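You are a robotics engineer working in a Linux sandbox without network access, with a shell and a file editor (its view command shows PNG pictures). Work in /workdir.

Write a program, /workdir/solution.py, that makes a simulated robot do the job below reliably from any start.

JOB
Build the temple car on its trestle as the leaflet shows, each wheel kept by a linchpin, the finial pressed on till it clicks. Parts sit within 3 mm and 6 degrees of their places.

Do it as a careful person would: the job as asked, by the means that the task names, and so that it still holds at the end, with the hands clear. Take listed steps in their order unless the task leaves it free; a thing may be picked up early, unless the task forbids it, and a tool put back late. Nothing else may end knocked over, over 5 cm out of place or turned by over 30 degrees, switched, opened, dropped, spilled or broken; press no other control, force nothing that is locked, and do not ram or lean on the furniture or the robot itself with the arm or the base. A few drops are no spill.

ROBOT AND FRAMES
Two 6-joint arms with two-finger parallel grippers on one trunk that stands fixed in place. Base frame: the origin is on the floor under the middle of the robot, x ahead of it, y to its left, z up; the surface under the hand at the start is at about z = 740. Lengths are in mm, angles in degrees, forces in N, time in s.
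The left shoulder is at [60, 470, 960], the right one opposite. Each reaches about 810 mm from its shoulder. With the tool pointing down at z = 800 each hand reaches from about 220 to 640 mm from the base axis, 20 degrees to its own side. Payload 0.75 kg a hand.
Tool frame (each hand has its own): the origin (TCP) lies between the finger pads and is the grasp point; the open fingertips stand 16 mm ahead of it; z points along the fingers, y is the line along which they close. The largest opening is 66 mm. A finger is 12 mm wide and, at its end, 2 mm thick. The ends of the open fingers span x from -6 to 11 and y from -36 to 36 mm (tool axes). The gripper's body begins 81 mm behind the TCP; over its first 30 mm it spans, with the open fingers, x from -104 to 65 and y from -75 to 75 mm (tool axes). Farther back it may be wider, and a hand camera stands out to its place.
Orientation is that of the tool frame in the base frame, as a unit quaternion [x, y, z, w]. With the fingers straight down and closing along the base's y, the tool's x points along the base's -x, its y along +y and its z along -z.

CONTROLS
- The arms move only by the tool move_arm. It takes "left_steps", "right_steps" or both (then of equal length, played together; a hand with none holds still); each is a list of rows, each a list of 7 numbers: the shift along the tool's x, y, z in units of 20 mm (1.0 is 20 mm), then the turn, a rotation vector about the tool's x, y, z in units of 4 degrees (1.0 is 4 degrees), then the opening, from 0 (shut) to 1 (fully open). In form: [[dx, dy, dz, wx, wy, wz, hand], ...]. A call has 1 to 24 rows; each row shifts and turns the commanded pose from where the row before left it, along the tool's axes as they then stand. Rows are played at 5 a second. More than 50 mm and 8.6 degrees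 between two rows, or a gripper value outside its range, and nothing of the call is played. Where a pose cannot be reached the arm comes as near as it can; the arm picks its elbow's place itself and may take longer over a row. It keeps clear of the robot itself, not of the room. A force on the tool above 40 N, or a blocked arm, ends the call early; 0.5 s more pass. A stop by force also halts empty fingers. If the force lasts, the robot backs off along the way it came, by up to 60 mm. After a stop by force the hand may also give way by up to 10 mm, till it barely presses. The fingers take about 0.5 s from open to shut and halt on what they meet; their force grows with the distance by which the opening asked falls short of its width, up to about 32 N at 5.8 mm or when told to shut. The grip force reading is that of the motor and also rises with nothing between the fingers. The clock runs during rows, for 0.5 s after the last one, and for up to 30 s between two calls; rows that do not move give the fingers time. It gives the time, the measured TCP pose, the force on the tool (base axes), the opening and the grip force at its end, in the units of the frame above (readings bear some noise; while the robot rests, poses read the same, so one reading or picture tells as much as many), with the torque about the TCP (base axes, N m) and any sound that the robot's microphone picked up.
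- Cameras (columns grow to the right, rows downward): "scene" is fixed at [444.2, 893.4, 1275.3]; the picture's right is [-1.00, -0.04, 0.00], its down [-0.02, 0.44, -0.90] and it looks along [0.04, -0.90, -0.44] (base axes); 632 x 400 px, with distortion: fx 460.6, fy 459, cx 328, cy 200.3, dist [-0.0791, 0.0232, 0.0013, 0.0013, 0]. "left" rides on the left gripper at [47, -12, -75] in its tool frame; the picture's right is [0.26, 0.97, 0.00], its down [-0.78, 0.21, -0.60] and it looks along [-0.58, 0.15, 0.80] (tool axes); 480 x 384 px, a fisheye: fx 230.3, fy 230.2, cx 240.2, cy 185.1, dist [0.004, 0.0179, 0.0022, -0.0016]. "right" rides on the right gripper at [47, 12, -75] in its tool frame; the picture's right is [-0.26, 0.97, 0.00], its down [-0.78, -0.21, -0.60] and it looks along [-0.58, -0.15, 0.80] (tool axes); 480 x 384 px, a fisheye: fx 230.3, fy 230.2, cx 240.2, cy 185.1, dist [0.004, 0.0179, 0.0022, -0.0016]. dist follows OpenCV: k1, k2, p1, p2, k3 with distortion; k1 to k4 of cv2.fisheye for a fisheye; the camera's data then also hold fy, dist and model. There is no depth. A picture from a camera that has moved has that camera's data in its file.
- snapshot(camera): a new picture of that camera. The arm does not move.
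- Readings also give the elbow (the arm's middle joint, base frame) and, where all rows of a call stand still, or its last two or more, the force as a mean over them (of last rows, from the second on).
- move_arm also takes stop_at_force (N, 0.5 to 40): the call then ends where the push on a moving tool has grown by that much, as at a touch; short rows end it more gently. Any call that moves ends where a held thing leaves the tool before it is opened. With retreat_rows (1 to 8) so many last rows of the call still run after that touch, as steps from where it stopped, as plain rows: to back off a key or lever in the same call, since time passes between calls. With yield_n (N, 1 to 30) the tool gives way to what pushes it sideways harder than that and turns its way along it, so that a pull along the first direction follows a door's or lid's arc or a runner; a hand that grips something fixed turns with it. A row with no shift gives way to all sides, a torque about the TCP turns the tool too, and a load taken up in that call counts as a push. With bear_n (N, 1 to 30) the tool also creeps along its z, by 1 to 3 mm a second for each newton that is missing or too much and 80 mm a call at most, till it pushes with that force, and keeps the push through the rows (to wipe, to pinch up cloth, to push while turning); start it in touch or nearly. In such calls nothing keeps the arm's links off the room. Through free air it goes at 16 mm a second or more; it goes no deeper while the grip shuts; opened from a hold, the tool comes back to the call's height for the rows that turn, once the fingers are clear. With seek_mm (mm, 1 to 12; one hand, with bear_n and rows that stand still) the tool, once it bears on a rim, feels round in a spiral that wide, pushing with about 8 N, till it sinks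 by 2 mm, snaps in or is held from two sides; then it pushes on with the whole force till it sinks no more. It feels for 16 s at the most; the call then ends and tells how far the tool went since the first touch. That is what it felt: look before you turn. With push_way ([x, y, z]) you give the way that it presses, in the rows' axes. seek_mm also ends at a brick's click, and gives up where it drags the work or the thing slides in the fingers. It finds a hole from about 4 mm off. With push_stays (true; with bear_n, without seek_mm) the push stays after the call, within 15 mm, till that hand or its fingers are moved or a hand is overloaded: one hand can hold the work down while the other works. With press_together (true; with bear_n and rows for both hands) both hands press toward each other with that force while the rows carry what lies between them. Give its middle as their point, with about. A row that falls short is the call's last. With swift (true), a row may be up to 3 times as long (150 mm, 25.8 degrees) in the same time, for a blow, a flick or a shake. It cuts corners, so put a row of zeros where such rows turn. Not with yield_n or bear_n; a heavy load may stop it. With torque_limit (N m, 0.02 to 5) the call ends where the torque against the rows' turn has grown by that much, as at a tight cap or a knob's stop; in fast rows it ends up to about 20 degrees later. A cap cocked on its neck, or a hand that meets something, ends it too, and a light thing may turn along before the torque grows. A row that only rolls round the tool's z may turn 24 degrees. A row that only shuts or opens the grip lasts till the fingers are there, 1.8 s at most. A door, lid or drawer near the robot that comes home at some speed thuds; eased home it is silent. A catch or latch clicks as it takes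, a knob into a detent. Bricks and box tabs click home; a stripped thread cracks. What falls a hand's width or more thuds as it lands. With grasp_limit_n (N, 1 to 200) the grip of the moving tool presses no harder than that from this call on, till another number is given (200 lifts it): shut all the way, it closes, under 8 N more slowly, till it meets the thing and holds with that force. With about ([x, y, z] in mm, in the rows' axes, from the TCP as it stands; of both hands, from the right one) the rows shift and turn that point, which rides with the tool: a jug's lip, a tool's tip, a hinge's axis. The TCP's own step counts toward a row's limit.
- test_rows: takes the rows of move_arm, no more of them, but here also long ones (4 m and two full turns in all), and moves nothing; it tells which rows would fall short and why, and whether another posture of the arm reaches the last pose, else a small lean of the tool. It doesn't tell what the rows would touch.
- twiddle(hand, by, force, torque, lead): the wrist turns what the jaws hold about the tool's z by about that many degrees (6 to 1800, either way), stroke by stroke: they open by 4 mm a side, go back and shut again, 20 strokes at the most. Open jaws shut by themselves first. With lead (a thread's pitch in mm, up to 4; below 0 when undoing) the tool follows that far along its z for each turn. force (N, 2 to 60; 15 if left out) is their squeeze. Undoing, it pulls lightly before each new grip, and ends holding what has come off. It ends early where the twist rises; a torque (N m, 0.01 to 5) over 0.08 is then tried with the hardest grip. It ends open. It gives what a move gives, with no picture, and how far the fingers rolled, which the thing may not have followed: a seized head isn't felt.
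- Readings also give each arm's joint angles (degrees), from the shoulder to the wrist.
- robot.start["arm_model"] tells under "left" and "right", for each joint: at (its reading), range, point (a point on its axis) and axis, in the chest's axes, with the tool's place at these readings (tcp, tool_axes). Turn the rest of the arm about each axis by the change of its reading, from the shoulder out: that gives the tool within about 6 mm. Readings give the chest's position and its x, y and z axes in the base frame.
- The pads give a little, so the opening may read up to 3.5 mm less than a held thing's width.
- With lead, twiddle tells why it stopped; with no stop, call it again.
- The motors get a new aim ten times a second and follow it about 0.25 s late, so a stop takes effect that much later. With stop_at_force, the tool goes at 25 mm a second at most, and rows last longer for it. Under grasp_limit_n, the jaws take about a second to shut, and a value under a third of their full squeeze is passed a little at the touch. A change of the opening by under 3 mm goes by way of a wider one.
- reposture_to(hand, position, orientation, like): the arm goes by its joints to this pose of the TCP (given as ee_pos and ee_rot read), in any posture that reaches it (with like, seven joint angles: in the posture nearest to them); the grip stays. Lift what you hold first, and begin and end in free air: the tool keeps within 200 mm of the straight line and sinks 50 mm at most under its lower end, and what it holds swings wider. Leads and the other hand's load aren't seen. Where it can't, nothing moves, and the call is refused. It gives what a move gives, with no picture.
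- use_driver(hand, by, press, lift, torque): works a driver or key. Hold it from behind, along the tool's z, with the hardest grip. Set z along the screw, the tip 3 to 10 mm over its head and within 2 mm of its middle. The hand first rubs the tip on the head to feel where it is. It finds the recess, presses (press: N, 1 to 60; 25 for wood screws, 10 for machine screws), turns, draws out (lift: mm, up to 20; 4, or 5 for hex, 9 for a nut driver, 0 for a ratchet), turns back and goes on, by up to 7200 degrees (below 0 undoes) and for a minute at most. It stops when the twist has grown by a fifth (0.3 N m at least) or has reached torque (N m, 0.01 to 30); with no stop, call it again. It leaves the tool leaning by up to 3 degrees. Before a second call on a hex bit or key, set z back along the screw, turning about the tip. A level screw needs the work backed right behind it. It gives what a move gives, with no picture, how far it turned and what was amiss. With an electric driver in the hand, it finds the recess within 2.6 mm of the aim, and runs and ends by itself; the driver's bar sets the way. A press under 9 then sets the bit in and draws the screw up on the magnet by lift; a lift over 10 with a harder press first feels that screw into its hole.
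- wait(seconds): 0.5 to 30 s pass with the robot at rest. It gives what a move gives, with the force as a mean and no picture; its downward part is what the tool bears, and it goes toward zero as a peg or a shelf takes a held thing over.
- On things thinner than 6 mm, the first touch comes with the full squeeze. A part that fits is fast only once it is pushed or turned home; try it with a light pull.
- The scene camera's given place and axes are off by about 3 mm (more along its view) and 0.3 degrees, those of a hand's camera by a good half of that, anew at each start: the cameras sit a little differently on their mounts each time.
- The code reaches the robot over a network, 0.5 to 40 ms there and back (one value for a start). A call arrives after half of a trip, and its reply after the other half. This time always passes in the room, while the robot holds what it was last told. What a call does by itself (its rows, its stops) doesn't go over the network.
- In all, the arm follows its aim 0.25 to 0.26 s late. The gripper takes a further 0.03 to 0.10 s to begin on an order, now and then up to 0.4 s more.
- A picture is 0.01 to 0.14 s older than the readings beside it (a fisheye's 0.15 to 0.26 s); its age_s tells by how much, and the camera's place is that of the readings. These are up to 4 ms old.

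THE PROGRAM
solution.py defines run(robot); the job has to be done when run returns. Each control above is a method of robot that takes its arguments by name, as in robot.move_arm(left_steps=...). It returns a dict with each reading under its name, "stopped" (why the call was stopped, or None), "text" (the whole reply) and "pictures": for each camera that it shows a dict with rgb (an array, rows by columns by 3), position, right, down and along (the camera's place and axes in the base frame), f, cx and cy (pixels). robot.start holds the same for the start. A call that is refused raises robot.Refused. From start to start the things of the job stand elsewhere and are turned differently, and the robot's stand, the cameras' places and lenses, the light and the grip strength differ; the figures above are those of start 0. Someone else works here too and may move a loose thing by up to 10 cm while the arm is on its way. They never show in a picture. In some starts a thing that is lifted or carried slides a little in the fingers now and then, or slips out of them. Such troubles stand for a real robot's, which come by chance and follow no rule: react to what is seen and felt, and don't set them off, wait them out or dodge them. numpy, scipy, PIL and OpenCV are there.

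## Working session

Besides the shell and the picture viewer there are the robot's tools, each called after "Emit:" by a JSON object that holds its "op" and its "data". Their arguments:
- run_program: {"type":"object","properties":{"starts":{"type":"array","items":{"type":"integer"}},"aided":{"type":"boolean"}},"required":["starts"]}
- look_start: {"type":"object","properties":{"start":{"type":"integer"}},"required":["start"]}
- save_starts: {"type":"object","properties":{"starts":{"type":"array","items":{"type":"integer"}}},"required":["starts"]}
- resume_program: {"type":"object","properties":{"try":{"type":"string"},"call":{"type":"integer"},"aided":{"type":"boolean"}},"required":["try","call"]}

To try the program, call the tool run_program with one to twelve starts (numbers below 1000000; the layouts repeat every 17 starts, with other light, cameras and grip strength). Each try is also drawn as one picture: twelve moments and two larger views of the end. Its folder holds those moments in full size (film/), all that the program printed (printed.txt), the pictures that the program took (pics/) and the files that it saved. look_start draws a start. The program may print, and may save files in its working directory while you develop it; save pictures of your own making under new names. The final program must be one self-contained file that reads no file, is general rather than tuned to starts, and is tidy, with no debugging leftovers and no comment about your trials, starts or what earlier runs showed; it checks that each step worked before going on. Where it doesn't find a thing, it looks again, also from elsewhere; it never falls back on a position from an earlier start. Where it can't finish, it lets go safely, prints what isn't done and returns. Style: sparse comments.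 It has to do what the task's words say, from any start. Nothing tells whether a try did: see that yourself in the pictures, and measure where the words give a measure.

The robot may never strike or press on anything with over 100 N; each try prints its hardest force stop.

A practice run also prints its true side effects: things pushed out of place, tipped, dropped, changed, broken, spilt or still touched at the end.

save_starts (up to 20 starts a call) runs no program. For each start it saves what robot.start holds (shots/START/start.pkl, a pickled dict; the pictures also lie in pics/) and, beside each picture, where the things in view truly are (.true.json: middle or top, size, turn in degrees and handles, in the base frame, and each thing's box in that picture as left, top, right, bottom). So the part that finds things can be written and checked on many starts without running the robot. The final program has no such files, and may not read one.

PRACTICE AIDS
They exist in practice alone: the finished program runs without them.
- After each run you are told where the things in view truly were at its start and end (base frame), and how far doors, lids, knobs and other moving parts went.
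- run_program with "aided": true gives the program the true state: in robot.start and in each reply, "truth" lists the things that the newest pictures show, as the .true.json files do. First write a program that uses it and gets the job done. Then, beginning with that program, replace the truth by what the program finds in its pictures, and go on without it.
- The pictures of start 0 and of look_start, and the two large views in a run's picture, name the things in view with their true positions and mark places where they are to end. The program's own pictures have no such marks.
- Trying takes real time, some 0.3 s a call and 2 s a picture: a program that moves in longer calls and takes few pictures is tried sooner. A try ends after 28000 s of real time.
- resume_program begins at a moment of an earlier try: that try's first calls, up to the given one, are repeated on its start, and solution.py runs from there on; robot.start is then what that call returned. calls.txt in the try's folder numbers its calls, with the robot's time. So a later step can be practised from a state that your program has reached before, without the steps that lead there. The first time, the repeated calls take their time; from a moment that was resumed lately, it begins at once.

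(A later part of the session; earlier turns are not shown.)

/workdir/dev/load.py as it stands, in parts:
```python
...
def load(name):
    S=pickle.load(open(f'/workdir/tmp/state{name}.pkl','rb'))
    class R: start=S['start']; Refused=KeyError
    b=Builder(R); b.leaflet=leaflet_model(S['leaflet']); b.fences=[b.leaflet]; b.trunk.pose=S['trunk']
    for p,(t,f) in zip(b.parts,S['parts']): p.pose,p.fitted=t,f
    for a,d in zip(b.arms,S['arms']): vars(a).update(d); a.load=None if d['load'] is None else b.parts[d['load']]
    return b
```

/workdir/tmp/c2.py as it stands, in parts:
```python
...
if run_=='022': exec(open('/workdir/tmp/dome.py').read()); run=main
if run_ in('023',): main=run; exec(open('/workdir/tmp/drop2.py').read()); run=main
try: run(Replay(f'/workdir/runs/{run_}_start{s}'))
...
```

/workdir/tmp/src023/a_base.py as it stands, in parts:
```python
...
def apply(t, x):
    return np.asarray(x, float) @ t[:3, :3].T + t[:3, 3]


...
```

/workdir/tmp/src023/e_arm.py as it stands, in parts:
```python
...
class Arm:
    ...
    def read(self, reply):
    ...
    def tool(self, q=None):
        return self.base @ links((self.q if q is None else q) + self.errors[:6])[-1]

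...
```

```bash
cd /workdir && cat src/c_models.py src/e_arm.py; cat dev/wheels.py
```

```text
# ---------------------------------------------------------------- the kit, in the frame of its board

DECK, AXLE, TABLE = 61.7, 31.8, -18.0


def span(half, middle=0.0):
    return middle - half, middle + half


def sockets(height):
    return [Lathe([(5.4, 0.02, 'socket'), (0, 0.02)], frame((38 * a, 38 * b, height))) for a, b in CORNERS]


def board_model():
    shapes = [Box((-194, 114), span(424), (-2, 0), 'mat'), Box(span(83.7), span(45.6), (0, 20.9), 'teak')]
    for s in (1, -1):
        shapes += [Box(span(12.9, -35), span(35.8, 182.5 * s), (0, 21.3), 'teak'),
                   Box(span(14.9, 55), span(43.8, 182.5 * s), (0, 13.1), 'teak'),
                   Box(span(29.5, 30), span(3.8, 325 + 20 * s), (0, 8.2), 'teak')]
        shapes += [Box(span(19.6, -125), span(3.2, y + 9.6 * s), (0, 11.3), 'teak') for y in (-215, -150, 150, 215)]
    return Thing(shapes, [Box((-200, 120), span(430), (TABLE, -1), 'teak'),
                          Box((-236, 500), span(700), (-60, TABLE), 'table'),
                          Box((-260, -236), span(700), (-60, TABLE), 'none')] +
                 [Box(span(3, 80 * s), span(30), (20, 32), 'teak') for s in (1, -1)] +
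                 [Box(span(2.5, 18 * s - 125), span(7, y * t), (0, 6), 'teak') for s, t in CORNERS for y in (150, 215)])


def car_model():
    shapes = [Box(span(69.9), span(49.9), (50.3, DECK), 'red'),
              Lathe([(3.8, DECK, 'beech'), (3.8, 69), (2.8, 70), (0, 70)])] + sockets(DECK)
    for a, b in CORNERS:
        shapes += [Lathe([(9.2, 40, 'yellow'), (9.2, 52.4), (6, 52.4, 'beech'), (6, 91.8), (4.5, 93.8), (0, 93.8)],
                         frame((48 * a, 0, AXLE), swing(EZ, b * EY))),
                   CrossHole(2, 6, frame((48 * a, 82 * b, AXLE)))]
    return Thing(shapes, [Box(span(76), span(50), (42, 46), 'yellow'), Box(span(68), span(48), (45, 52), 'yellow'),
                          Box(span(64), span(36), (20, 45), 'hole')])


def leaflet_model(pose, half=218):
    return Thing([], [Box((-5, 280), span(half), (0, 300), 'none', taper=((90, 200), span(half)))], pose)


def dome(paint, band, radius, *curve):
    return [Lathe([(0, 0, 'hole'), (4.3, 0, paint), (radius - 1, 0), (radius, 1.3), (radius, 3, band),
                   (radius, 5.7, paint), *curve, (4.3, curve[-1][1], 'hole'), (0, curve[-1][1])])]


class Kind:
    """A sort of part: the heights and radii at which it may be gripped, and the tilts in which it can rest."""

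    def __init__(self, name, depth, shapes, grips, rests):
        self.name, self.depth, self.shapes, self.grips, self.rests = name, depth, shapes, grips, rests
        corners = np.vstack([apply(shape.at, shape.corners) for shape in shapes])
        self.low, self.high = corners[:, 2].min(), corners[:, 2].max()
        self.middle, self.radius = EZ * (self.low + self.high) / 2, corners[:, 0].max()
        self.size = norm(corners - self.middle, axis=1).max()
        self.flips = [np.eye(4)] + [frame(2 * self.middle) @ turns(EX, np.pi)] * (rests[0] == 90)
        rng, found = np.random.default_rng(0), []
        for eye in 1000 * unit(rng.normal(size=(60, 3))):
            rays = unit(self.middle + self.size * rng.uniform(-1, 1, (500, 3)) - eye)
            far, paint, normal = cast([Thing(shapes)], eye, rays)
            found.append(np.c_[eye + np.minimum(far, 1e4)[:, None] * rays, normal, paint][paint > 0])
        found = np.vstack(found)
        gaps, order = np.full(len(found), np.inf), [0]
        for _ in range(299):
            gaps = np.minimum(gaps, norm(found[:, :3] - found[order[-1], :3], axis=1))
            order.append(gaps.argmax())
        self.skin, self.normals, self.paints = found[order, :3], found[order, 3:6], found[order, 6].astype(int)
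        near = cdist(self.skin, found[:, :3]) < max(3, self.radius / 6)
        plain = ((near & (self.paints[:, None] == found[:, 6])).sum(1) / near.sum(1)) ** 4
        plain *= (self.normals * self.skin)[:, :2].sum(1) > -1
        self.weights = plain / np.sqrt(np.bincount(self.paints, plain)[self.paints] + 5)
        self.weights /= self.weights.mean()
        self.balls = np.c_[self.skin - self.normals, np.full(len(order), 1.0)][:90]


def run_up(axis, depth, short=18):
    """The shift from a place to where its part is that far short of the mouth; level runs come in from above."""
    return axis * (depth + short) + EZ * (1 - axis[2]) * (short - 7)


class Part(Thing):
    def __init__(self, kind, pose=None):
        super().__init__(kind.shapes, pose=pose)
        self.kind, self.fitted, self.doubtful = kind, False, False
        self.confirmed, self.losses, self.tried = 0, 0, []

    @property
    def middle(self):
        return apply(self.pose, self.kind.middle)

    def gap(self, place):
        """How far the part's middle is from that of a place, in the place's axes."""
        return apply(inv(place), self.middle) - self.kind.middle

    def sits_at(self, place):
        lean = min(angle((self.pose @ flip)[:3, 2], place[:3, 2]) for flip in self.kind.flips)
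        return norm(self.gap(place)) < 2.4 and lean < 5.5 * DEG

    def way_off(self):
        """The shifts, if any, that draw the part off a peg or out of a socket of the car."""
        gaps = [(place, self.gap(place)) for kind, place in STEPS if kind is self.kind]
        return [run_up(place[:3, 2], self.kind.depth - gap[2], short) for place, gap in gaps for short in (7, 18)
                if norm(gap[:2]) < 6 and abs(gap[2]) < self.kind.depth + 12]


WHEEL = Kind('wheel', 40, [Lathe([
    (7, -9, 'yellow'), (11.8, -9), (11.8, -5.25, 'red'), (14.7, -5.25, 'green'), (18.8, -5.25, 'red'),
    (23.2, -5.25, 'yellow'), (25.5, -5.25, 'red'), (28.4, -5.25), (28.4, 5.25), (25.5, 5.25, 'yellow'),
    (23.2, 5.25, 'red'), (18.8, 5.25, 'green'), (14.7, 5.25, 'red'), (11.8, 5.25, 'yellow'), (11.8, 9),
    (7, 9, 'hole'), (7, -9)])], [(0, 28.4), (2.5, 28.4)], (90, 0))
PIN = Kind('linchpin', 20, [Lathe([
    (0, 0, 'shank'), (1.1, 0.1), (1.9, 1.8), (1.9, 20, 'black'), (5.7, 20), (5.7, 29.5), (4.6, 33), (2.6, 35.7),
    (0, 35.7)])], [(26.5, 5.8)], (82,))
SEAT = Kind('lotus seat', 8.3, [Lathe([
    (0, 0, 'hole'), (4.3, 0, 'pink'), (15.9, 0), (15.9, 10.2), (11.3, 10.2), (11.5, 16.5), (18.3, 26), (18.3, 27.7),
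    (5.6, 27.7, 'white'), (8.9, 34), (6.3, 41.8), (0, 48)])], [(6.5, 15.9), (27, 18)], (0, 86))
PILLAR = Kind('pillar', 11, [Lathe([
    (0, 0, 'beech'), (3.4, 0), (4.9, 2.3), (4.9, 11, 'green'), (8.9, 11), (8.9, 13.1, 'yellow'), (8.9, 18.2, 'green'),
    (8.9, 19.5), (6, 24.4), (7.6, 42, 'red'), (7.6, 48, 'green'), (6, 65.6), (8.9, 70.5), (8.9, 71.8, 'yellow'),
    (8.9, 76.9, 'green'), (8.9, 79), (4.9, 79, 'beech'), (4.9, 87.7), (3.4, 90), (0, 90)])],
    [(45, 7.5), (75, 8.9)], (90, 0))
ROOF = Kind('roof', 11, [Box(span(51.9), span(51.9), (0, 7.3), 'red'), Lathe([
    (29, 7.3, 'green'), (29.6, 9, 'yellow'), (29.6, 19.5), (25.7, 24.2), (4, 24.2, 'beech'), (4, 89.5), (2.8, 91),
    (0, 91)])] + sockets(7.3), [(45, 4)], (0, 122))
ORANGE = Kind('orange dome', 67, dome('orange', 'black', 27, (26, 10.4), (21.7, 15.8), (14.8, 18)), [(6, 27)], (0, 180))
BLUE = Kind('blue dome', 49, dome('blue', 'beech', 22, (20.2, 10.7), (16.1, 15.2), (11.2, 17)), [(6, 22)], (0, 180))
WHITE = Kind('white dome', 32, dome('white', 'red', 17, (16.6, 10.5), (14, 16.7), (8.5, 22)), [(7, 17)], (0, 180))
FINIAL = Kind('finial', 10, [Lathe([
    (0, 0, 'gold'), (8.7, 0), (8.7, 10.6), (5.4, 14), (7.9, 17.5), (6.5, 21.6), (2.9, 29), (0, 35.5)])],
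    [(7.5, 8.7)], (0, 92))

RACKS = [(kind, frame((x, y * s, 3))) for kind, x, ys in ((PIN, -35, (160, 205)), (PILLAR, 55, (155, 210)))
         for y in ys for s in (1, -1)]
STEPS = ([(WHEEL, frame((48 * a, 62.8 * b, AXLE), swing(EZ, b * EY))) for a, b in CORNERS] +
         [(PIN, frame((48 * a, 82 * b, 18.4))) for a, b in CORNERS] + [(SEAT, frame(62 * EZ))] +
         [(PILLAR, frame((38 * a, 38 * b, 51))) for a, b in CORNERS] +
         [(kind, frame((130.3 + z) * EZ))
          for kind, z in ((ROOF, 0), (ORANGE, 24), (BLUE, 42), (WHITE, 59), (FINIAL, 81))])


# ---------------------------------------------------------------- arms

OPEN = 66.0
UPPER, FOREARM, WRIST = np.array([59.55, 0, 300]), 300.0, 199.8
LIMITS = np.array([(-120, 120), (-60, 71), (24, 160), (-166, 166), (16, 119), (-166, 166)]).T * DEG
MOUNT = {'left': frame((47.1, -12.5, -75.2), rot((-0.5444, -0.4185, 1.2644))),
         'right': frame((47.1, 12.5, -75.2), rot((-0.4482, -0.5827, 1.7594)))}
HAND = [Box(span(30), span(75), (-110, -79), 'hand'), Box(span(32), span(36), (-235, -110), 'hand'),
        Box((-112, -30), span(25), (-142, -92), 'hand')]


def links(q):
    """Frames of the upper arm, the forearm, the wrist and the tool, seen from the shoulder."""
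    q = np.moveaxis(q, -1, 0)
    upper = turns(EZ, q[0]) @ turns(EY, q[1])
    fore = upper @ frame(UPPER) @ turns(EY, q[2])
    wrist = fore @ frame(FOREARM * EZ) @ turns(EZ, q[3]) @ turns(EY, q[4])
    return upper, fore, wrist, wrist @ turns(EZ, q[5]) @ frame(WRIST * EZ)


def joints(tool):
    x, y, z = np.moveaxis(tool[..., :3, 3] - WRIST * tool[..., :3, 2], -1, 0)
    far, upper = np.sqrt(x * x + y * y + z * z), norm(UPPER)
    waist, line = np.arctan2(y, x), np.arccos(z / far)
    with np.errstate(invalid='ignore'):
        shoulder = line - np.arccos((upper ** 2 + far ** 2 - FOREARM ** 2) / (2 * upper * far)) - angle(UPPER, EZ)
        fore = line + np.arccos((FOREARM ** 2 + far ** 2 - upper ** 2) / (2 * FOREARM * far))
    m = turns(EY, -fore) @ turns(EZ, -waist) @ tool
    return np.stack([waist, shoulder, fore - shoulder, np.arctan2(m[..., 1, 2], m[..., 0, 2]),
                     np.arccos(np.clip(m[..., 2, 2], -1, 1)), np.arctan2(m[..., 2, 1], -m[..., 2, 0])], -1)


def strain(q):
    """Grows as joints come near their limits."""
    room = np.nan_to_num(np.minimum(q - LIMITS[0], LIMITS[1] - q)).clip(0) / DEG
    return np.where(room.min(-1) > 0, (np.exp(-room / 10) + 6 * np.exp(-room / 0.7)).sum(-1), np.inf)


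def fingers(width):
    """The two fingertips, and the rest of the fingers."""
    tips, rest = [], []
    for s in (1, -1):
        end, knee, root = (s * (width / 2 + np.array(y)) for y in ((0, 1.4), (4.5, 20.2), (6.5, 29)))
        tips.append(Box((-17.8, 17.7), knee, (-28, 16.8), 'hand', taper=((-1.45, 8.4), end)))
        rest += [Box((-27, 34), root, (-48, -28), 'hand', taper=((-17.8, 17.7), knee)),
                 Box((-27, 34), root, (-79, -48), 'hand')]
    return tips, rest


@functools.cache
def hand_balls(name, width):
    """Balls that cover the gripper, its wrist and what is mounted on it."""
    balls = [(x, y, -93, 16) for x in (-17, 20) for y in np.linspace(-62, 62, 8)]
    balls += [(0, y, -108, 30) for y in (-45, 45)] + [(0, 0, z, 46) for z in (-128, -170, -212)]
    balls += [(-86, -10, -116, 26), (-86, 10, -116, 26), (-52, 0, -114, 25), (51, -13 * SIDE[name], -83, 15)]
    for s in (1, -1):
        for back in (1, 3.2, 6, 10, 15, 22, 31, 42, 54, 66, 80):
            radius = min(0.9 + 0.17 * back, 14)
            low, high = max(-1.45 - 0.365 * back, -24) + 0.7 * radius, 8.4 + 0.21 * back - 0.7 * radius
            high += 8 * (back == 66)
            balls += [(x, s * (width / 2 + 0.1 * back + radius), 16.8 - back, radius)
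                      for x in np.linspace(low, high, 4 if back < 5 else 3)]
    return np.array(balls)


def carried(poses, balls):
    centres = balls[:, :3] @ np.swapaxes(poses[..., :3, :3], -1, -2) + poses[..., None, :3, 3]
    return np.concatenate([centres, np.broadcast_to(balls[:, 3:], centres.shape[:-1] + (1,))], -1)


class Arm:
    """One arm in the board's frame. It learns the errors of its readings from its camera."""

    PRIOR = np.r_[np.full(6, 2.5 * DEG), np.full(3, 30), 0.3 * DEG, 0.3 * DEG, 2 * DEG]

    def __init__(self, robot, name):
        self.robot, self.name = robot, name
        self.shoulder = frame((60, 470 * SIDE[name], 960))
        self.stand = self.base = self.shoulder
        self.mount, self.errors, self.sights = MOUNT[name], np.zeros(12), []
        self.way, self.bias, self.miss = np.zeros((3, 6))
        self.opening, self.load, self.hold, self.girth = OPEN, None, None, 0.0
        self.busy = self.engaged = self.slipped = self.astray = self.clicked = False
        self.white, self.selfies = PAINTS['mat'], []
        self.read(robot.start)
        self.aim = self.want = self.q
        radii = self.balls(self.q, OPEN)[:, 3]
        self.coarse = (radii > 14.5) | (np.arange(len(radii)) % 4 == 0)

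    @property
    def gape(self):
        return self.width if self.load else self.opening

    def read(self, reply):
        turn = Rotation.from_quat(reply[self.name + '_ee_rot']).as_matrix()
        self.q = joints(inv(self.shoulder) @ frame(reply[self.name + '_ee_pos'], turn))
        if self.load:
            self.load.pose = self.tool() @ self.hold
            self.slipped |= abs(reply[self.name + '_width'] - self.width) > 2.5
        self.width, self.reply = reply[self.name + '_width'], reply
        self.clicked |= any(sound in str(reply.get('heard')) for sound in ('snap', 'click'))

    def call(self, control, **arguments):
        reply = control(**arguments)
        for arm in self, self.other:
            arm.read(reply)

    def tool(self, q=None):
        return self.base @ links((self.q if q is None else q) + self.errors[:6])[-1]

    def solve(self, tool):
        return joints(inv(self.base) @ tool) - self.errors[:6]

    def slopes(self, point):
        """How a frame that rides with the tool moves with each joint."""
        here = self.tool() @ point
        return np.array([offset(t @ point, here) for t in self.tool(self.q + 1e-5 * np.eye(6))]).T / 1e-5

    def calibrate(self, camera, cov):
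        """Refits joint offsets and base to all camera poses found so far, and most closely to this one."""
        self.sights.append((self.q, camera, cov))
        q, seen, cov = (np.array(a) for a in zip(*self.sights[:-40][:8], *self.sights[-40:]))
        floor = np.r_[np.ones(len(q) - 1), 0.1][:, None, None] * spread(0.4, 0.1)
        weight = np.linalg.inv(np.linalg.cholesky(cov + floor))

        def misses(errors):
            cameras = nudged(self.stand, errors[6:]) @ links(q + errors[:6])[-1] @ self.mount
            turn = Rotation.from_matrix(seen[:, :3, :3] @ cameras[:, :3, :3].swapaxes(1, 2)).as_rotvec()
            miss = np.einsum('nij,nj->ni', weight, np.c_[seen[:, :3, 3] - cameras[:, :3, 3], turn])
            return np.r_[miss.ravel(), errors / self.PRIOR]

        self.errors = least_squares(misses, self.errors, x_scale=self.PRIOR, loss='soft_l1', f_scale=2, max_nfev=12).x
        self.base = nudged(self.stand, self.errors[6:])
        self.read(self.reply)

    def balls(self, q, width):
        upper, fore, _, tool = (self.base @ t for t in links(q + self.errors[:6]))
        along = np.linspace(0, 1, 6)[:, None]
        return np.concatenate([carried(tool, hand_balls(self.name, width)),
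                               carried(fore, along * (0, 0, 260, 0) + (0, 0, 0, 48)),
                               carried(upper, along[2:] * (0, 0, 300, 0) + (0, 0, 0, 55))], -2)

    def things(self):
        """The gripper and the forearm as they stand."""
        tips, rest = fingers(self.width)
        fore = self.base @ links(self.q + self.errors[:6])[1]
        eye = Box((42, 67), span(13, -13 * SIDE[self.name]), (-98, -80), 'hand')
        return [Thing(tips, rest + HAND + [eye], self.tool()),
                Thing([], [Box(span(30), span(34), (-50, FOREARM), 'hand')], fore)]

    def send(self, aims):
        """Plays joint aims as rows; the robot keeps the last aim between calls."""
        aims = np.vstack([self.aim, *aims])
        aims[:, 1] = aims[:, 1].clip(None, 69.9 * DEG)
        poses = links(aims)[-1]
        steps = [inv(a) @ b for a, b in zip(poses, poses[1:])]
        rows = [np.r_[s[:3, 3] / 20, rotvec(s) / (4 * DEG), self.opening / OPEN].round(6).tolist() for s in steps]
        for k in range(0, len(rows), 24):
            self.call(self.robot.move_arm, **{self.name + '_steps': rows[k:k + 24]})
            if stopped := self.reply['stopped'] or 'out of reach' * ('out of reach' in self.reply['text']):
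                note('STOP', self.reply['text'][:200].replace('\n', ' '))
                self.repose()
                raise Trouble(f'the {self.name} arm stopped: {stopped}')
        self.aim = aims[-1]
        for arm in self, self.other:
            if arm.slipped:
                raise Trouble(f'a part has slipped in the {arm.name} hand')

    def repose(self):
        """An absolute move to where the arm is, after which the robot's aim is known exactly."""
        self.way, self.bias, self.miss = np.zeros((3, 6))
        self.aim, self.want = self.q + self.lead(self.q), self.q
        tool = self.shoulder @ links(self.aim)[-1]
        like = np.insert(self.aim / DEG * ((-1, 1, 1, -1, 1, -1) if self.name == 'left' else 1), 2, 0)
        self.call(self.robot.reposture_to, hand=self.name, position=tool[:3, 3].tolist(), like=like.tolist(),
                  orientation=Rotation.from_matrix(tool[:3, :3]).as_quat().tolist())

    def grip(self, opening):
        self.opening = min(opening, OPEN)
        self.settle()

    def settle(self, aims=()):
        """Ends a move with the joints' friction unloaded, so that the arm does not creep."""
        last = [self.aim, *aims][-1] - self.lead(self.want)
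        self.way = np.zeros(6)
        self.send([*aims] + 2 * [last + self.lead(self.want)])

    def relax(self):
        """Aims at where the arm is, so that it presses on nothing."""
        (self.way, self.bias, self.miss), self.want = np.zeros((3, 6)), self.q
        self.send(np.linspace(self.aim, self.q + self.lead(self.q), 3)[1:])

    def lead(self, q):
        """How far the aim has to run ahead of the joints, against their sag and their friction."""
        reach = norm(links(q)[-1][:2, 3]) / 1000
        sag = np.array([0, 0.33 + 1.9 * reach, 0.1 + 0.65 * reach, 0, 0, 0])
        play = np.array([0.11, 0.5 + 1.2 * reach, 0.32, 0.08, 0.15, 0.08])
        return (play * self.way - sag) * DEG

    def follow(self, path, pace=36.0):
        aims = [self.aim]
        for a, b in zip(path, path[1:]):
            self.way = np.sign(b - a)
            start, end = aims[-1], b + self.lead(b)
            poses = links(np.linspace(start, end, 21))[-1]
            moves = np.array([offset(s, t) for s, t in zip(poses, poses[1:])])
            count = 20 * max(norm(moves[:, :3], axis=1).max() / pace, norm(moves[:, 3:], axis=1).max() / (7.5 * DEG))
            count = int(max(count, np.abs(end - start).max() / (10 * DEG)))
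            share = np.cumsum(np.r_[0.4, np.ones(count), 0.5, 0.2])
            aims += list(start + (end - start) * share[:, None] / share[-1])
        self.bias, self.want = np.zeros(6), path[-1]
        self.settle(aims[1:] + 2 * aims[-1:])
        self.learn(np.eye(4))

    def learn(self, point):
        self.miss = offset(self.tool(self.want) @ point, self.tool() @ point)
        self.bias += self.miss * np.repeat((0.45, 0.15), 3)

    def step(self, target, point=np.eye(4)):
        """One short move that brings a frame on the tool to the target."""
        want, aim = (self.solve(t @ inv(point)) for t in (target, nudged(target, self.bias)))
        if not np.isfinite(want + aim).all():
            raise Trouble(f'the {self.name} arm is at the end of its reach')
        slopes = self.slopes(point)
        move = want - self.want + 0.5 * np.linalg.solve(slopes, self.miss * np.repeat((1, 0), 3))
        move *= norm(slopes[:3], axis=0) + 20
        way, before = self.way, self.lead(want)
        self.way = np.clip(way + 2 * move, -1, 1)
        start, end = self.aim + self.lead(want) - before, aim + self.lead(want)
        count = int(norm(offset(self.tool(end), self.tool(start)) * np.repeat((1, 100), 3)) / 7) + 1
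        self.want = want
        self.send(np.linspace(start, end, count + 1)[int(abs(self.way - way)[1] < 0.5):])
        self.learn(point)

    def glide(self, target, point=np.eye(4), stride=12.0):
        """A straight move in corrected steps."""
        start = self.tool(self.want) @ point
        way = offset(target, start)
        count = int(max(norm(way[:3]) / stride, norm(way[3:]) / (5 * DEG)) + 0.99)
        for k in range(1, count + 1):
            self.step(nudged(start, way * k / count), point)


import pickle,sys,re,glob,numpy as np
OFF={2:(0,100),4:(50,0),5:(0,-100),6:(0,-100),9:(0,-100),7:(0,50),16:(0,50),8:(50,-50)}; R=[]
for d in sorted(x for r in sys.argv[1:] for x in glob.glob(f'/workdir/runs/{r}_*')):
    s=int(d.split('start')[1]); o=np.r_[np.array((514,48))+OFF.get(s%17,0),758]; P={}
    for l in open(d+'/printed.txt'):
        if m:=re.match(r'\d+ == wheel \[(.*?)\] (\w+) (\S+) \S+ tilt (\S+)',l): goal=np.array(m[1].split(),float); info=(m[2][0],m[3],m[4])
        if m:=re.match(r'\d+ +in \S+ \[(.*?)\] \[.*?\] \[(.*?)\]',l): last=np.array(m[1].split(),float); bias=np.array(m[2].split(),float)
        if m:=re.match(r'(\d+) placed wheel \[(.*?)\]',l): P[int(m[1])]=(goal,last,bias,np.array(m[2].split(),float),info)
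    f=open(d+'/calls.pkl','rb')
    for n in range(max(P,default=0)+1):
        r=pickle.load(f)[2]
        if n+1 in P: pre=r.get('truth') or []
        if n in P:
            g,last,bias,pl,info=P[n]; sg=np.sign(g[1])
            for t in pre+(r.get('truth') or []):
                c=np.array(t['centre'])-o
                if 'wheel' in t['name'] and np.linalg.norm(c-g)<10: R.append((int(g[0]),int(sg),s,f'read {sg*(g+last)[1]:.1f} bias {sg*bias[1]:.1f} seen {sg*(g[1]+pl[1]):.1f} true {abs(c[1]):.0f}',*info)); break
for r in sorted(R): print(*r)
```

```bash
cd /workdir && python dev/wheels.py 023 | head -70
```

```text
-48 -1 140 read 63.2 bias -0.4 seen 62.3 true 63 r 3.45 48.00
-48 -1 141 read 62.8 bias -2.2 seen 63.4 true 63 r 1.10 60.00
-48 -1 142 read 63.1 bias -0.8 seen 63.9 true 63 r 1.23 60.00
-48 -1 143 read 62.9 bias -2.0 seen 62.8 true 63 r 1.67 60.00
-48 -1 144 read 63.1 bias -1.0 seen 62.9 true 62 r 2.57 -36.00
-48 -1 145 read 63.0 bias -1.2 seen 63.0 true 63 r 1.09 60.00
-48 -1 146 read 62.6 bias -3.4 seen 63.0 true 62 r 1.27 60.00
-48 -1 147 read 63.1 bias -1.6 seen 63.8 true 63 r 1.22 60.00
-48 -1 148 read 64.0 bias -4.7 seen 63.4 true 63 r 2.18 60.00
-48 -1 149 read 64.3 bias -3.3 seen 64.5 true 65 r 1.38 60.00
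-48 -1 150 read 64.6 bias -4.8 seen 64.4 true 65 r 1.30 60.00
-48 -1 151 read 64.5 bias -5.8 seen 64.7 true 65 r 1.33 60.00
-48 1 140 read 63.4 bias -1.0 seen 64.3 true 64 l 1.15 60.00
-48 1 141 read 63.2 bias -3.7 seen 63.5 true 63 l 1.32 60.00
-48 1 142 read 63.4 bias -1.8 seen 63.3 true 63 l 1.63 -48.00
-48 1 143 read 63.0 bias -1.2 seen 63.3 true 63 l 1.21 60.00
-48 1 144 read 62.5 bias -1.5 seen 62.9 true 63 l 1.26 60.00
-48 1 145 read 63.8 bias -5.5 seen 64.0 true 64 l 1.27 60.00
-48 1 146 read 63.0 bias -0.8 seen 63.7 true 63 l 1.32 60.00
-48 1 147 read 63.2 bias -1.0 seen 63.5 true 64 l 1.15 60.00
-48 1 148 read 62.4 bias -2.0 seen 62.6 true 63 l 1.16 60.00
-48 1 149 read 63.5 bias -1.0 seen 63.7 true 64 l 1.35 72.00
-48 1 150 read 61.8 bias -1.4 seen 61.4 true 61 l 1.12 60.00
-48 1 151 read 63.3 bias -1.3 seen 62.9 true 63 l 1.63 72.00
48 -1 140 read 63.5 bias -1.8 seen 62.5 true 63 r 4.11 -56.00
48 -1 141 read 61.8 bias -0.9 seen 62.0 true 62 r 1.58 72.00
48 -1 142 read 63.1 bias -0.7 seen 62.9 true 63 r 1.63 72.00
48 -1 143 read 63.1 bias -1.4 seen 62.6 true 62 r 3.38 -56.00
48 -1 144 read 62.4 bias -1.8 seen 63.0 true 62 r 2.70 -60.00
48 -1 145 read 62.4 bias -0.1 seen 62.2 true 62 r 1.59 72.00
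48 -1 146 read 61.9 bias -2.3 seen 61.7 true 61 r 2.23 -60.00
48 -1 147 read 62.9 bias -1.5 seen 63.8 true 63 r 2.41 -60.00
48 -1 148 read 63.3 bias -0.8 seen 63.0 true 62 r 2.35 -60.00
48 -1 149 read 63.0 bias -1.3 seen 62.9 true 63 r 2.41 -60.00
48 -1 150 read 63.0 bias -0.8 seen 62.4 true 62 r 2.44 -60.00
48 -1 151 read 63.0 bias -1.6 seen 62.9 true 62 r 2.32 -60.00
48 1 140 read 62.7 bias -1.9 seen 62.8 true 63 l 1.93 72.00
48 1 141 read 62.5 bias -1.3 seen 61.9 true 62 l 2.41 -60.00
48 1 142 read 62.8 bias -1.5 seen 62.2 true 62 l 2.37 -60.00
48 1 143 read 62.7 bias -1.1 seen 62.1 true 63 l 1.60 72.00
48 1 144 read 63.5 bias -1.6 seen 63.4 true 64 l 3.55 -60.00
48 1 145 read 63.5 bias -0.5 seen 63.0 true 63 l 2.37 -60.00
48 1 146 read 62.8 bias -0.6 seen 63.1 true 63 l 1.59 72.00
48 1 147 read 63.4 bias -0.4 seen 63.3 true 63 l 1.59 72.00
48 1 148 read 63.1 bias -1.6 seen 63.2 true 64 l 1.60 72.00
48 1 149 read 63.2 bias -2.3 seen 63.2 true 63 l 1.58 72.00
48 1 150 read 63.2 bias -0.8 seen 63.0 true 63 l 1.59 72.00
48 1 151 read 62.3 bias -1.4 seen 62.1 true 63 l 1.68 72.00
```

```bash
cd /workdir && for s in 151 145; do awk '/== wheel \[-48/{p=1} p{print} /placed wheel/{p=0}' runs/023_start$s/printed.txt | grep -E "== wheel|  in |JAM|placed|hold" | cut -c1-150 | tail -n 42 | head -60; echo; done | head -90
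```

```text
188 == wheel [-48.0 62.8 31.8] left 1.63 1.56 tilt 72.00 [-169.1 29.2 28.0] 272.60
211   hold (0.57 0.52) [0.3 -0.1 -0.5 -0.9 0.3 0.1]
216    in 44.70 [0.0 45.4 -0.6] [-0.1 -0.0 -0.1] [-1.4 -0.8 0.8] (-7.70 4.00 1.80)
217    in 42.70 [-0.5 43.8 -0.1] [-0.0 0.1 0.1] [-1.1 -1.3 0.8] (-7.20 4.20 1.10)
218    in 40.70 [0.0 41.0 0.6] [0.0 0.2 0.0] [-1.1 -1.5 0.6] (-7.60 4.50 1.70)
219    in 38.70 [-0.3 38.9 -0.1] [0.1 0.2 0.0] [-1.0 -1.6 0.6] (-7.80 5.30 0.90)
220    in 36.70 [-0.1 36.1 0.6] [-0.3 -0.0 0.0] [-0.9 -1.3 0.4] (-8.40 5.40 1.90)
221    in 34.70 [0.0 35.0 -0.0] [-0.3 -0.0 0.0] [-1.0 -1.4 0.4] (-7.90 5.20 1.80)
222    in 32.70 [-0.1 32.6 -0.4] [-0.3 -0.0 0.0] [-0.9 -1.4 0.6] (-8.40 5.80 1.80)
223    in 27.70 [-0.1 27.9 -0.1] [-0.3 -0.0 0.0] [-0.9 -1.5 0.6] (-7.60 4.10 1.50)
224    in 22.70 [-0.7 22.7 -0.1] [0.0 0.1 0.1] [-0.6 -1.5 0.7] (-7.90 5.70 1.70)
225    in 17.70 [0.1 17.1 -0.2] [0.1 -0.0 0.1] [-0.6 -1.2 0.8] (-8.30 6.30 0.20)
226    in 12.70 [-0.2 13.2 0.2] [0.1 -0.0 0.1] [-0.5 -1.4 0.7] (-8.00 6.20 1.30)
227    in 7.70 [0.3 7.8 -0.2] [0.0 -0.2 -0.0] [-0.7 -1.5 0.8] (-8.80 5.20 0.60)
228    in 2.70 [0.0 2.7 -0.1] [0.1 -0.1 0.1] [-0.7 -1.5 0.8] (-8.70 6.20 1.50)
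229    in 0.70 [0.2 0.5 -0.1] [0.1 -0.1 0.1] [-0.8 -1.3 0.8] (-8.80 6.10 0.80)
239 placed wheel [-0.1 0.1 -0.4 0.2 -0.2 -0.2] 0.70
239 == wheel [-48.0 -62.8 31.8] right 1.33 0.92 tilt 60.00 [-198.4 -163.2 28.5] 330.60
263   hold (0.66 0.59) [0.2 -0.4 -0.4 -1.0 0.2 -0.5]
268    in 45.80 [0.0 -46.0 -0.4] [0.0 -0.0 0.1] [-1.3 0.5 2.6] (-8.00 -6.20 2.00)
269    in 43.80 [-0.3 -43.9 -0.1] [0.0 -0.0 0.0] [-1.2 0.6 2.7] (-7.40 -5.80 0.30)
270    in 41.80 [0.3 -42.2 -0.4] [-0.1 0.2 -0.3] [-1.3 0.8 2.9] (-9.20 -6.20 1.30)
271    in 39.80 [-0.8 -39.6 0.4] [-0.1 0.1 -0.3] [-0.9 0.7 2.7] (-8.40 -6.40 1.30)
272    in 37.80 [0.1 -37.4 0.3] [-0.2 0.3 -0.4] [-1.0 0.6 2.6] (-9.10 -6.20 1.80)
273    in 35.80 [0.1 -36.8 0.3] [-0.2 0.2 -0.3] [-1.0 1.0 2.4] (-7.60 -7.40 1.10)
274    in 33.80 [0.3 -33.4 -0.1] [-0.0 -0.2 0.3] [-1.2 0.9 2.4] (-8.30 -6.30 2.30)
275    in 28.80 [-0.0 -29.2 -0.4] [0.0 -0.3 0.2] [-1.1 1.1 2.6] (-8.50 -7.10 0.70)
276    in 23.80 [0.2 -24.0 -0.1] [0.0 -0.1 0.2] [-1.2 1.1 2.7] (-7.50 -7.40 1.40)
277    in 18.80 [-0.1 -19.7 0.1] [0.0 -0.2 0.3] [-1.2 1.6 2.6] (-8.40 -7.50 1.60)
278    in 13.80 [0.1 -13.9 0.1] [0.1 -0.0 -0.2] [-1.2 1.6 2.6] (-8.30 -7.20 1.90)
279    in 8.80 [0.4 -8.1 0.1] [0.1 -0.1 -0.3] [-1.4 1.3 2.6] (-9.10 -7.50 1.40)
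280    in 3.80 [-0.1 -3.7 0.1] [0.1 -0.1 -0.3] [-1.4 1.3 2.5] (-8.10 -8.70 1.50)
281    in 1.80 [0.8 -3.7 -0.3] [0.2 0.2 -0.0] [-1.7 2.2 2.6] (-5.10 -6.60 3.30)
282    in 0.20 [1.3 -2.9 -0.8] [0.4 0.3 -0.1] [-2.3 3.4 3.0] (-10.20 -12.80 3.60)
283    in -0.00 [1.4 -2.7 -0.9] [0.4 0.4 -0.2] [-2.9 4.6 3.4] (-11.20 -15.00 3.00)
284    in -0.00 [1.5 -2.5 -0.9] [0.5 0.4 -0.2] [-3.6 5.8 3.8] (-11.40 -15.70 3.80)
285    in -0.00 [1.7 -2.1 -0.8] [0.5 0.4 -0.2] [-3.8 5.8 4.2] (-6.10 -12.30 3.30)
286    in -0.00 [1.6 -1.9 -0.5] [0.6 0.5 -0.3] [-3.8 5.8 4.4] (-9.10 -14.30 -2.10)
287    in -0.00 [1.6 -1.7 -0.4] [0.6 0.5 -0.3] [-3.8 5.8 4.6] (-5.90 -10.40 -3.80)
288    in -0.00 [1.5 -1.7 -0.2] [0.6 0.5 -0.3] [-3.8 5.8 4.7] (1.20 -5.00 -6.90)
300 placed wheel [0.3 -1.9 -0.6 0.0 -0.2 -0.9] 0.55

172    in -0.00 [1.3 2.2 -0.5] [-0.3 0.0 0.2] [-2.6 -4.7 1.4] (-12.80 15.00 3.90)
173    in -0.00 [1.4 2.1 -0.6] [-0.3 0.0 0.2] [-2.6 -5.6 1.7] (-10.90 15.80 3.70)
173 JAM wheel [1.4 2.1 -0.6]
191   hold (0.64 0.58) [-0.2 0.2 -0.0 0.1 -0.1 -0.0]
196    in 45.10 [-0.3 45.4 -0.5] [0.1 -0.1 0.3] [-1.7 -0.5 0.6] (-10.10 6.30 0.90)
197    in 43.10 [-0.8 43.0 -0.4] [0.1 -0.1 0.1] [-1.4 -0.5 0.8] (-8.80 6.30 2.00)
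198    in 41.10 [-0.6 40.9 -0.6] [0.1 -0.1 -0.0] [-1.1 -0.4 1.1] (-8.10 6.60 1.20)
199    in 39.10 [-0.1 39.2 0.3] [0.2 -0.1 -0.0] [-1.0 -0.5 1.0] (-8.40 7.10 1.70)
200    in 37.10 [-0.3 37.5 0.1] [0.2 -0.1 -0.0] [-0.9 -0.7 0.9] (-9.60 7.10 1.70)
201    in 35.10 [0.1 36.0 -0.4] [0.2 -0.1 -0.0] [-1.0 -1.1 1.1] (-7.90 7.40 2.10)
202    in 33.10 [0.4 33.1 0.3] [0.2 -0.1 -0.0] [-1.2 -1.1 1.0] (-8.90 6.90 1.60)
203    in 28.10 [-0.1 28.6 0.1] [0.1 -0.1 0.0] [-1.1 -1.3 1.0] (-8.40 6.70 1.00)
204    in 23.10 [-0.2 22.6 -0.2] [0.1 -0.1 0.0] [-1.0 -1.1 1.1] (-8.30 8.00 1.70)
205    in 18.10 [0.2 17.4 0.2] [0.1 -0.2 0.0] [-1.1 -0.8 1.0] (-9.50 8.00 0.30)
206    in 13.10 [-0.2 12.9 -0.2] [0.0 -0.0 0.2] [-1.0 -0.7 1.1] (-9.50 7.10 2.10)
207    in 8.10 [0.2 7.7 -0.0] [-0.1 0.3 -0.1] [-1.1 -0.6 1.1] (-9.10 8.20 0.60)
208    in 3.10 [0.0 4.7 -0.1] [-0.1 0.3 -0.2] [-1.1 -1.3 1.1] (-9.20 8.30 1.20)
209    in 1.20 [0.7 2.9 -0.1] [-0.3 0.4 0.2] [-1.4 -2.1 1.1] (-10.50 10.60 3.40)
210    in -0.00 [0.8 2.5 -0.4] [-0.4 0.4 0.2] [-1.8 -3.2 1.3] (-7.70 10.40 2.90)
211    in -0.00 [0.7 1.8 -0.7] [-0.4 -0.0 0.6] [-2.1 -4.0 1.7] (-10.70 14.30 3.20)
212    in -0.00 [0.8 1.7 -0.9] [-0.6 -0.1 0.7] [-2.5 -4.8 2.0] (-13.00 16.10 4.60)
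213    in -0.00 [1.0 1.3 -0.9] [-0.5 -0.1 0.6] [-2.9 -5.4 2.4] (-3.50 9.10 4.10)
214    in -0.00 [1.2 1.0 -0.8] [-0.4 -0.0 0.5] [-3.5 -5.5 2.8] (-4.70 8.70 1.10)
215    in -0.00 [1.2 1.0 -0.7] [-0.5 0.0 0.4] [-3.9 -5.5 3.1] (7.60 -1.20 -0.70)
227 placed wheel [0.1 1.2 -0.5 -0.1 0.0 1.2] 0.39
227 == wheel [-48.0 -62.8 31.8] right 1.09 0.73 tilt 60.00 [-155.7 -143.4 28.4] 275.70
251   hold (0.64 0.58) [0.0 0.9 -0.2 0.5 0.0 -0.2]
256    in 44.90 [-0.2 -45.3 -0.8] [0.1 -0.1 -0.1] [0.0 0.3 0.7] (-6.80 -3.90 1.70)
257    in 42.90 [0.2 -43.5 -0.6] [0.1 0.0 0.1] [-0.1 0.5 0.9] (-7.80 -3.10 2.70)
258    in 40.90 [-0.7 -41.0 -0.3] [0.0 -0.1 0.1] [0.2 0.6 1.1] (-7.60 -4.20 1.70)
259    in 38.90 [-0.3 -39.6 -0.2] [0.0 -0.1 0.0] [0.4 0.9 1.2] (-7.60 -5.00 2.10)
260    in 36.90 [0.0 -36.5 1.1] [0.0 0.0 0.1] [0.3 0.7 0.7] (-7.90 -5.00 1.60)
261    in 34.90 [-0.2 -35.1 0.6] [0.0 0.0 0.1] [0.4 0.8 0.4] (-8.10 -4.90 1.30)
262    in 32.90 [-0.5 -33.2 0.3] [-0.0 -0.1 -0.1] [0.6 0.9 0.3] (-6.80 -4.20 1.80)
263    in 27.90 [0.1 -28.3 -0.4] [0.0 -0.1 -0.0] [0.6 1.1 0.4] (-7.30 -4.10 1.00)
264    in 22.90 [-0.2 -23.5 -0.5] [0.0 -0.2 -0.0] [0.7 1.3 0.7] (-8.30 -5.80 1.60)
265    in 17.90 [-0.0 -17.3 -0.5] [-0.1 -0.1 -0.1] [0.7 1.1 0.9] (-8.40 -4.50 1.70)
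266    in 12.90 [-0.4 -12.5 0.3] [-0.1 -0.2 -0.1] [0.9 0.9 0.7] (-8.70 -4.70 2.40)
267    in 7.90 [-0.9 -9.5 0.1] [0.1 -0.1 -0.2] [1.3 1.6 0.7] (-6.50 -5.00 2.00)
268    in 3.00 [0.4 -2.9 -0.3] [-0.1 0.0 -0.1] [1.1 1.6 0.8] (-7.50 -3.00 1.70)
269    in 1.00 [0.3 -0.2 -0.3] [-0.1 0.0 -0.3] [1.0 1.2 1.0] (-9.40 -5.50 2.60)
281 placed wheel [0.1 -0.2 -0.2 -1.2 -0.2 -0.9] 0.55
```

```bash
cd /workdir && cat dev/state.py dev/load.py dev/note.py; ls dev tmp | head -120 | tr '\n' ' '
```

```text
# state(run,start): replays a dev run with its own source and returns the Builder at the moment 'stop(builder)' says so
import sys
def state(run_,s,script=None,upto=10**9,onprint=None):
    G={}; exec(open('/workdir/dev/env.py').read().replace('/workdir/src/',f'/workdir/tmp/src{run_}/'),G)
    keep=[]; init=G['Builder'].__init__
    def new(b,r): init(b,r); keep.append(b)
    G['Builder'].__init__=new; G['sketch']=lambda *a:None
    def note(*a):
        if G['COUNT'][0]>=upto and (onprint is None or str(a[0]).startswith(onprint)): raise SystemExit
    G['note']=note; G['print']=lambda *a:None; G['main']=G['run']
    if script: exec(open(script).read(),G)
    try: G['main'](G['Replay'](f'/workdir/runs/{run_}_start{s}'))
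    except BaseException as e: print('ended',G['COUNT'][0],repr(e)[:100])
    b=keep[0]
    return dict(start=b.robot.start,leaflet=b.leaflet.pose,trunk=b.trunk.pose,parts=[(p.pose,p.fitted) for p in b.parts],
        arms=[{k:v for k,v in vars(a).items() if k not in('robot','other','selfies','load')}|{'load':b.parts.index(a.load) if a.load else None} for a in b.arms])
if __name__=='__main__':
    import pickle; a=sys.argv
    pickle.dump(state(a[1],a[2],a[3] if a[3]!='-' else None,int(a[4]),a[5] if len(a)>5 else None),open(f'/workdir/tmp/state{a[1]}_{a[2]}.pkl','wb'))
exec(open('/workdir/dev/env.py').read())
def load(name):
    S=pickle.load(open(f'/workdir/tmp/state{name}.pkl','rb'))
    class R: start=S['start']; Refused=KeyError
    b=Builder(R); b.leaflet=leaflet_model(S['leaflet']); b.fences=[b.leaflet]; b.trunk.pose=S['trunk']
    for p,(t,f) in zip(b.parts,S['parts']): p.pose,p.fitted=t,f
    for a,d in zip(b.arms,S['arms']): vars(a).update(d); a.load=None if d['load'] is None else b.parts[d['load']]
    return b
def _fmt(x):
    if isinstance(x,(float,np.floating)): return f'{x:.2f}'
    if isinstance(x,np.ndarray) and x.ndim==1: return '['+' '.join(f'{v:.1f}' for v in x)+']'
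    if isinstance(x,(list,tuple)): return '('+' '.join(map(_fmt,x))+')'
    return str(x)
COUNT=[0]; SK=[]
def note(*a): print(COUNT[0],*map(_fmt,a))
def sketch(w,views,part,n=200):
    row=[]
    for v in (list(views)*2)[:2]:
        im=cv2.resize(v.raw,None,fx=3,fy=3,interpolation=cv2.INTER_CUBIC)
        for th,cols in(([part],((0,255,255),(255,0,255))),([w.car]+[p for p in w.parts if p.fitted and p.kind in(ROOF,PILLAR) and p is not part],((0,255,0),(0,0,255)))):
            o=Outline(v,th,w.things()+v.hands+[w.leaflet],2.5)
            if not len(o.x): continue
            uv,nm=o.project(o.x); miss,cl=o.search(uv,nm,1.5)
            for a,m,c in zip(uv,miss,cl): cv2.circle(im,tuple((((a+.5)*3-.5)*8).astype(int).tolist()),4,cols[not(c>.3 and abs(m)<1)],-1,cv2.LINE_AA,3)
        X=part.middle-part.pose[:3,2]*7; z=X-v.pose[:3,3]; x=unit(np.cross(z,EZ)); y=unit(np.cross(z,x)); g=np.linspace(-1,1,n)*(0.85*part.kind.size+18)
        t=lookup(im,(v.pixels(X+g[None,:,None]*x+g[:,None,None]*y)+.5)*3-.5).copy(); cv2.putText(t,str(COUNT[0]),(2,12),0,.45,(255,255,255)); row.append(t)
    SK.append(np.hstack(row)); k=(len(SK)-1)//24; T=SK[24*k:]; T=T+[0*T[0]]*(-len(T)%4)
    cv2.imwrite(SKPATH+f'sketch{k}.png',np.vstack([np.hstack(T[i:i+4]) for i in range(0,len(T),4)])[...,::-1])
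SKPATH=''
dev: P1.json bundle.py data.py ed.py ends.py env.py exp1.py exp10.py exp2.py exp3.py exp4.py exp5.py exp6.py exp7.py exp8.py exp9.py fake.py geo.py holds.py holds.sh kin0.py lint.py load.py log.sh looks.py mksurvey.py moved.py note.py pins.py pins.sh profile.py rec.py reg.sh regress.py shares.py slips.py state.py sum.sh wheels.py  tmp: a.png a1.png a1.py a2.png a2.py a3.py a4.py a5.py a5.sh a6.py a7.py b.png b1.py b2.py b3.py ba0.py c1.py c2.py c3.py c4.py c5.py c6.py c7.py c8.py c9.py cal1.pkl cal2.pkl d1.py d2.py d3.py d4.py d5.py d6.py d7.py dome.py drop.py drop2.py e1.png e1.py e10.py e11.py e12.py e13.py e14.py e2.py e3.py e4.py e5.py e6.py e7.py e8.py e9.py ends.png f18.txt f19.txt f27.txt f28.txt f30.txt fit1.py fit2.py g1.py g2.py g3.py g4.py h0.txt h1.txt hand.png holds_G.txt holds_a.txt holds_b.txt holds_base.txt holds_c.txt holds_d.txt holds_e.txt hyp0.pkl hyp1.pkl k2.py k3.py 
```

```bash
cd /workdir && cat > tmp/w1.py <<'EOF'
import sys,pickle
run_,s=sys.argv[1:3]
G={}; exec(open('/workdir/dev/env.py').read().replace('/workdir/src/',f'/workdir/tmp/src{run_}/'),G)
keep=[]; init=G['Builder'].__init__
def new(b,r): init(b,r); keep.append(b)
G['Builder'].__init__=new; G['sketch']=lambda *a:None
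R=[]; last=[None]
def note(*a):
    b=keep[0]
    if str(a[0]).startswith('   in'):
        arm=[x for x in b.arms if x.load][0]
        last[0]=(arm.name,arm.tool(),arm.load.pose,arm.width,arm.bias.copy(),arm.load.kind.name)
    if str(a[0]) in('JAM','placed') and last[0] and last[0][-1]=='wheel': R.append((a[0],)+last[0]); last[0]=None
    if sum(p.fitted for p in b.parts)>=4: raise SystemExit
G['note']=note; G['print']=lambda *a:None; G['main']=G['run']
exec(open('/workdir/tmp/drop2.py').read(),G)
try: G['main'](G['Replay'](f'/workdir/runs/{run_}_start{s}'))
except BaseException as e: print('ended',G['COUNT'][0],repr(e)[:100])
pickle.dump(R,open(f'/workdir/tmp/wh{s}.pkl','wb'))
EOF
(for s in 151 145 149 140; do timeout 280 python tmp/w1.py 023 $s; done > tmp/w1a.txt 2>&1 &) ; time (for s in 150 146 148; do timeout 180 python tmp/w1.py 023 $s; done) 2>&1 | tail -5; cat tmp/w1a.txt
```

```text
ended 253 SystemExit()
ended 325 SystemExit()
ended 268 SystemExit()
ended 300 SystemExit()
ended 281 SystemExit()
real	2m57.585s
user	2m54.217s
sys	0m1.248s
```

```bash
cd /workdir && sleep 45; cat > tmp/w2.py <<'EOF'
exec(open('/workdir/dev/env.py').read())
import glob
np.set_printoptions(precision=1,suppress=True,linewidth=200)
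for f in sorted(glob.glob('/workdir/tmp/wh1*.pkl')):
    for what,name,tool,pose,width,bias,_ in pickle.load(open(f,'rb')):
        sg=np.sign(pose[1,3]); m=np.array((1,sg,1))
        if abs(pose[1,3])>70: continue
        out=[]
        for s in (1,-1):
            c=[apply(tool,np.array((x,s*width/2,16.8)))*m for x in (-1.45,8.4)]
            out.append(min(c,key=lambda p:p[1]))
        out.sort(key=lambda p:-p[2])
        print(f[-7:-4],what[:3],name[0],pose[:3,3]*m,f'b{bias[1]*sg:5.1f}','tips',*out,'z',(tool[:3,2]*m).round(2))
EOF
python tmp/w2.py
```

```text
145 pla l [48.1 63.5 32.1] b -0.5 tips [77.1 54.6 33.8] [22.5 54.7 18. ] z [ 0.2 -0.5 -0.8]
145 pla r [47.9 62.4 31.4] b -0.1 tips [77.3 54.8 27.3] [22.3 55.  17. ] z [ 0.2 -0.3 -0.9]
145 JAM l [-46.6  64.9  31.2] b -5.6 tips [-75.4  55.3  25.8] [-19.5  54.2  22.1] z [-0.1 -0.5 -0.9]
145 pla l [-46.8  63.8  31.1] b -5.5 tips [-75.3  54.1  25.8] [-19.5  52.9  22.1] z [-0.1 -0.5 -0.9]
145 pla r [-47.7  63.   31.5] b -1.2 tips [-76.4  53.9  27.6] [-20.8  53.6  20.9] z [-0.1 -0.5 -0.9]
146 pla l [48.2 62.8 31.8] b -0.6 tips [76.9 54.6 26.1] [21.5 54.5 18.1] z [ 0.1 -0.3 -0.9]
146 pla r [47.8 61.9 31.2] b -2.3 tips [76.3 53.3 32.8] [22.  53.3 18.9] z [ 0.2 -0.5 -0.8]
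146 pla l [-48.4  63.   31.4] b -0.8 tips [-77.   54.2  27.1] [-21.3  53.4  21.6] z [-0.1 -0.5 -0.9]
146 JAM r [-46.8  65.   31.4] b -7.6 tips [-75.2  56.7  27.9] [-19.4  56.5  22.9] z [-0.1 -0.5 -0.9]
146 JAM r [-47.2  65.   31.1] b -7.2 tips [-75.5  56.8  27.8] [-19.7  56.3  22.6] z [-0.1 -0.5 -0.9]
146 pla r [-48.5  62.6  32. ] b -3.4 tips [-76.9  54.1  28.4] [-21.1  54.   23.2] z [-0.1 -0.5 -0.9]
148 pla l [47.6 63.1 31.4] b -1.6 tips [76.5 55.4 27.6] [21.5 54.8 16.9] z [ 0.2 -0.3 -0.9]
148 pla r [47.4 63.3 32.1] b -0.8 tips [76.3 53.  33.9] [22.3 51.9 19.3] z [ 0.2 -0.5 -0.8]
148 pla l [-48.4  62.4  31.6] b -2.0 tips [-77.9  52.3  28.1] [-21.6  53.   23. ] z [-0.1 -0.5 -0.9]
148 pla r [-47.   64.   32.1] b -4.7 tips [-76.2  60.7  29.6] [-20.3  60.6  27.8] z [-0.  -0.5 -0.9]
149 pla l [48.1 63.2 31.5] b -2.3 tips [77.1 55.9 29. ] [20.9 56.  20.4] z [ 0.1 -0.3 -0.9]
149 pla r [47.9 63.  32. ] b -1.3 tips [76.  53.6 33.5] [21.8 53.9 19.8] z [ 0.2 -0.5 -0.8]
149 pla l [-47.8  63.5  31.9] b -1.0 tips [-77.1  56.4  27.4] [-21.6  56.7  19.3] z [-0.1 -0.3 -0.9]
149 pla r [-47.1  64.3  31.4] b -3.3 tips [-75.4  55.1  27.5] [-19.7  55.3  23.7] z [-0.1 -0.5 -0.9]
150 pla l [48.  63.2 32. ] b -0.8 tips [77.4 54.4 28.3] [22.4 55.  17.7] z [ 0.2 -0.3 -0.9]
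150 pla r [48.2 63.  31.7] b -0.8 tips [76.7 54.2 32.8] [22.4 53.7 19.4] z [ 0.2 -0.5 -0.8]
150 pla l [-48.   61.8  31.4] b -1.4 tips [-77.1  52.5  28.1] [-20.7  51.8  22.8] z [-0.1 -0.5 -0.9]
150 pla r [-46.9  64.6  30.8] b -4.8 tips [-75.4  54.   28.8] [-19.5  54.   22.9] z [-0.1 -0.5 -0.9]
151 pla l [47.9 62.3 31.7] b -1.4 tips [76.7 54.  27.6] [21.4 53.1 18.7] z [ 0.2 -0.3 -0.9]
151 pla r [47.9 63.  32. ] b -1.6 tips [76.9 54.3 32.1] [22.2 54.1 18.3] z [ 0.2 -0.5 -0.8]
151 pla l [-47.8  63.3  31.7] b -1.3 tips [-77.   55.4  26.8] [-21.4  55.3  20.1] z [-0.1 -0.3 -0.9]
151 pla r [-46.5  64.5  31.6] b -5.8 tips [-75.1  55.8  26.5] [-19.1  54.6  24.3] z [-0.1 -0.5 -0.9]
```

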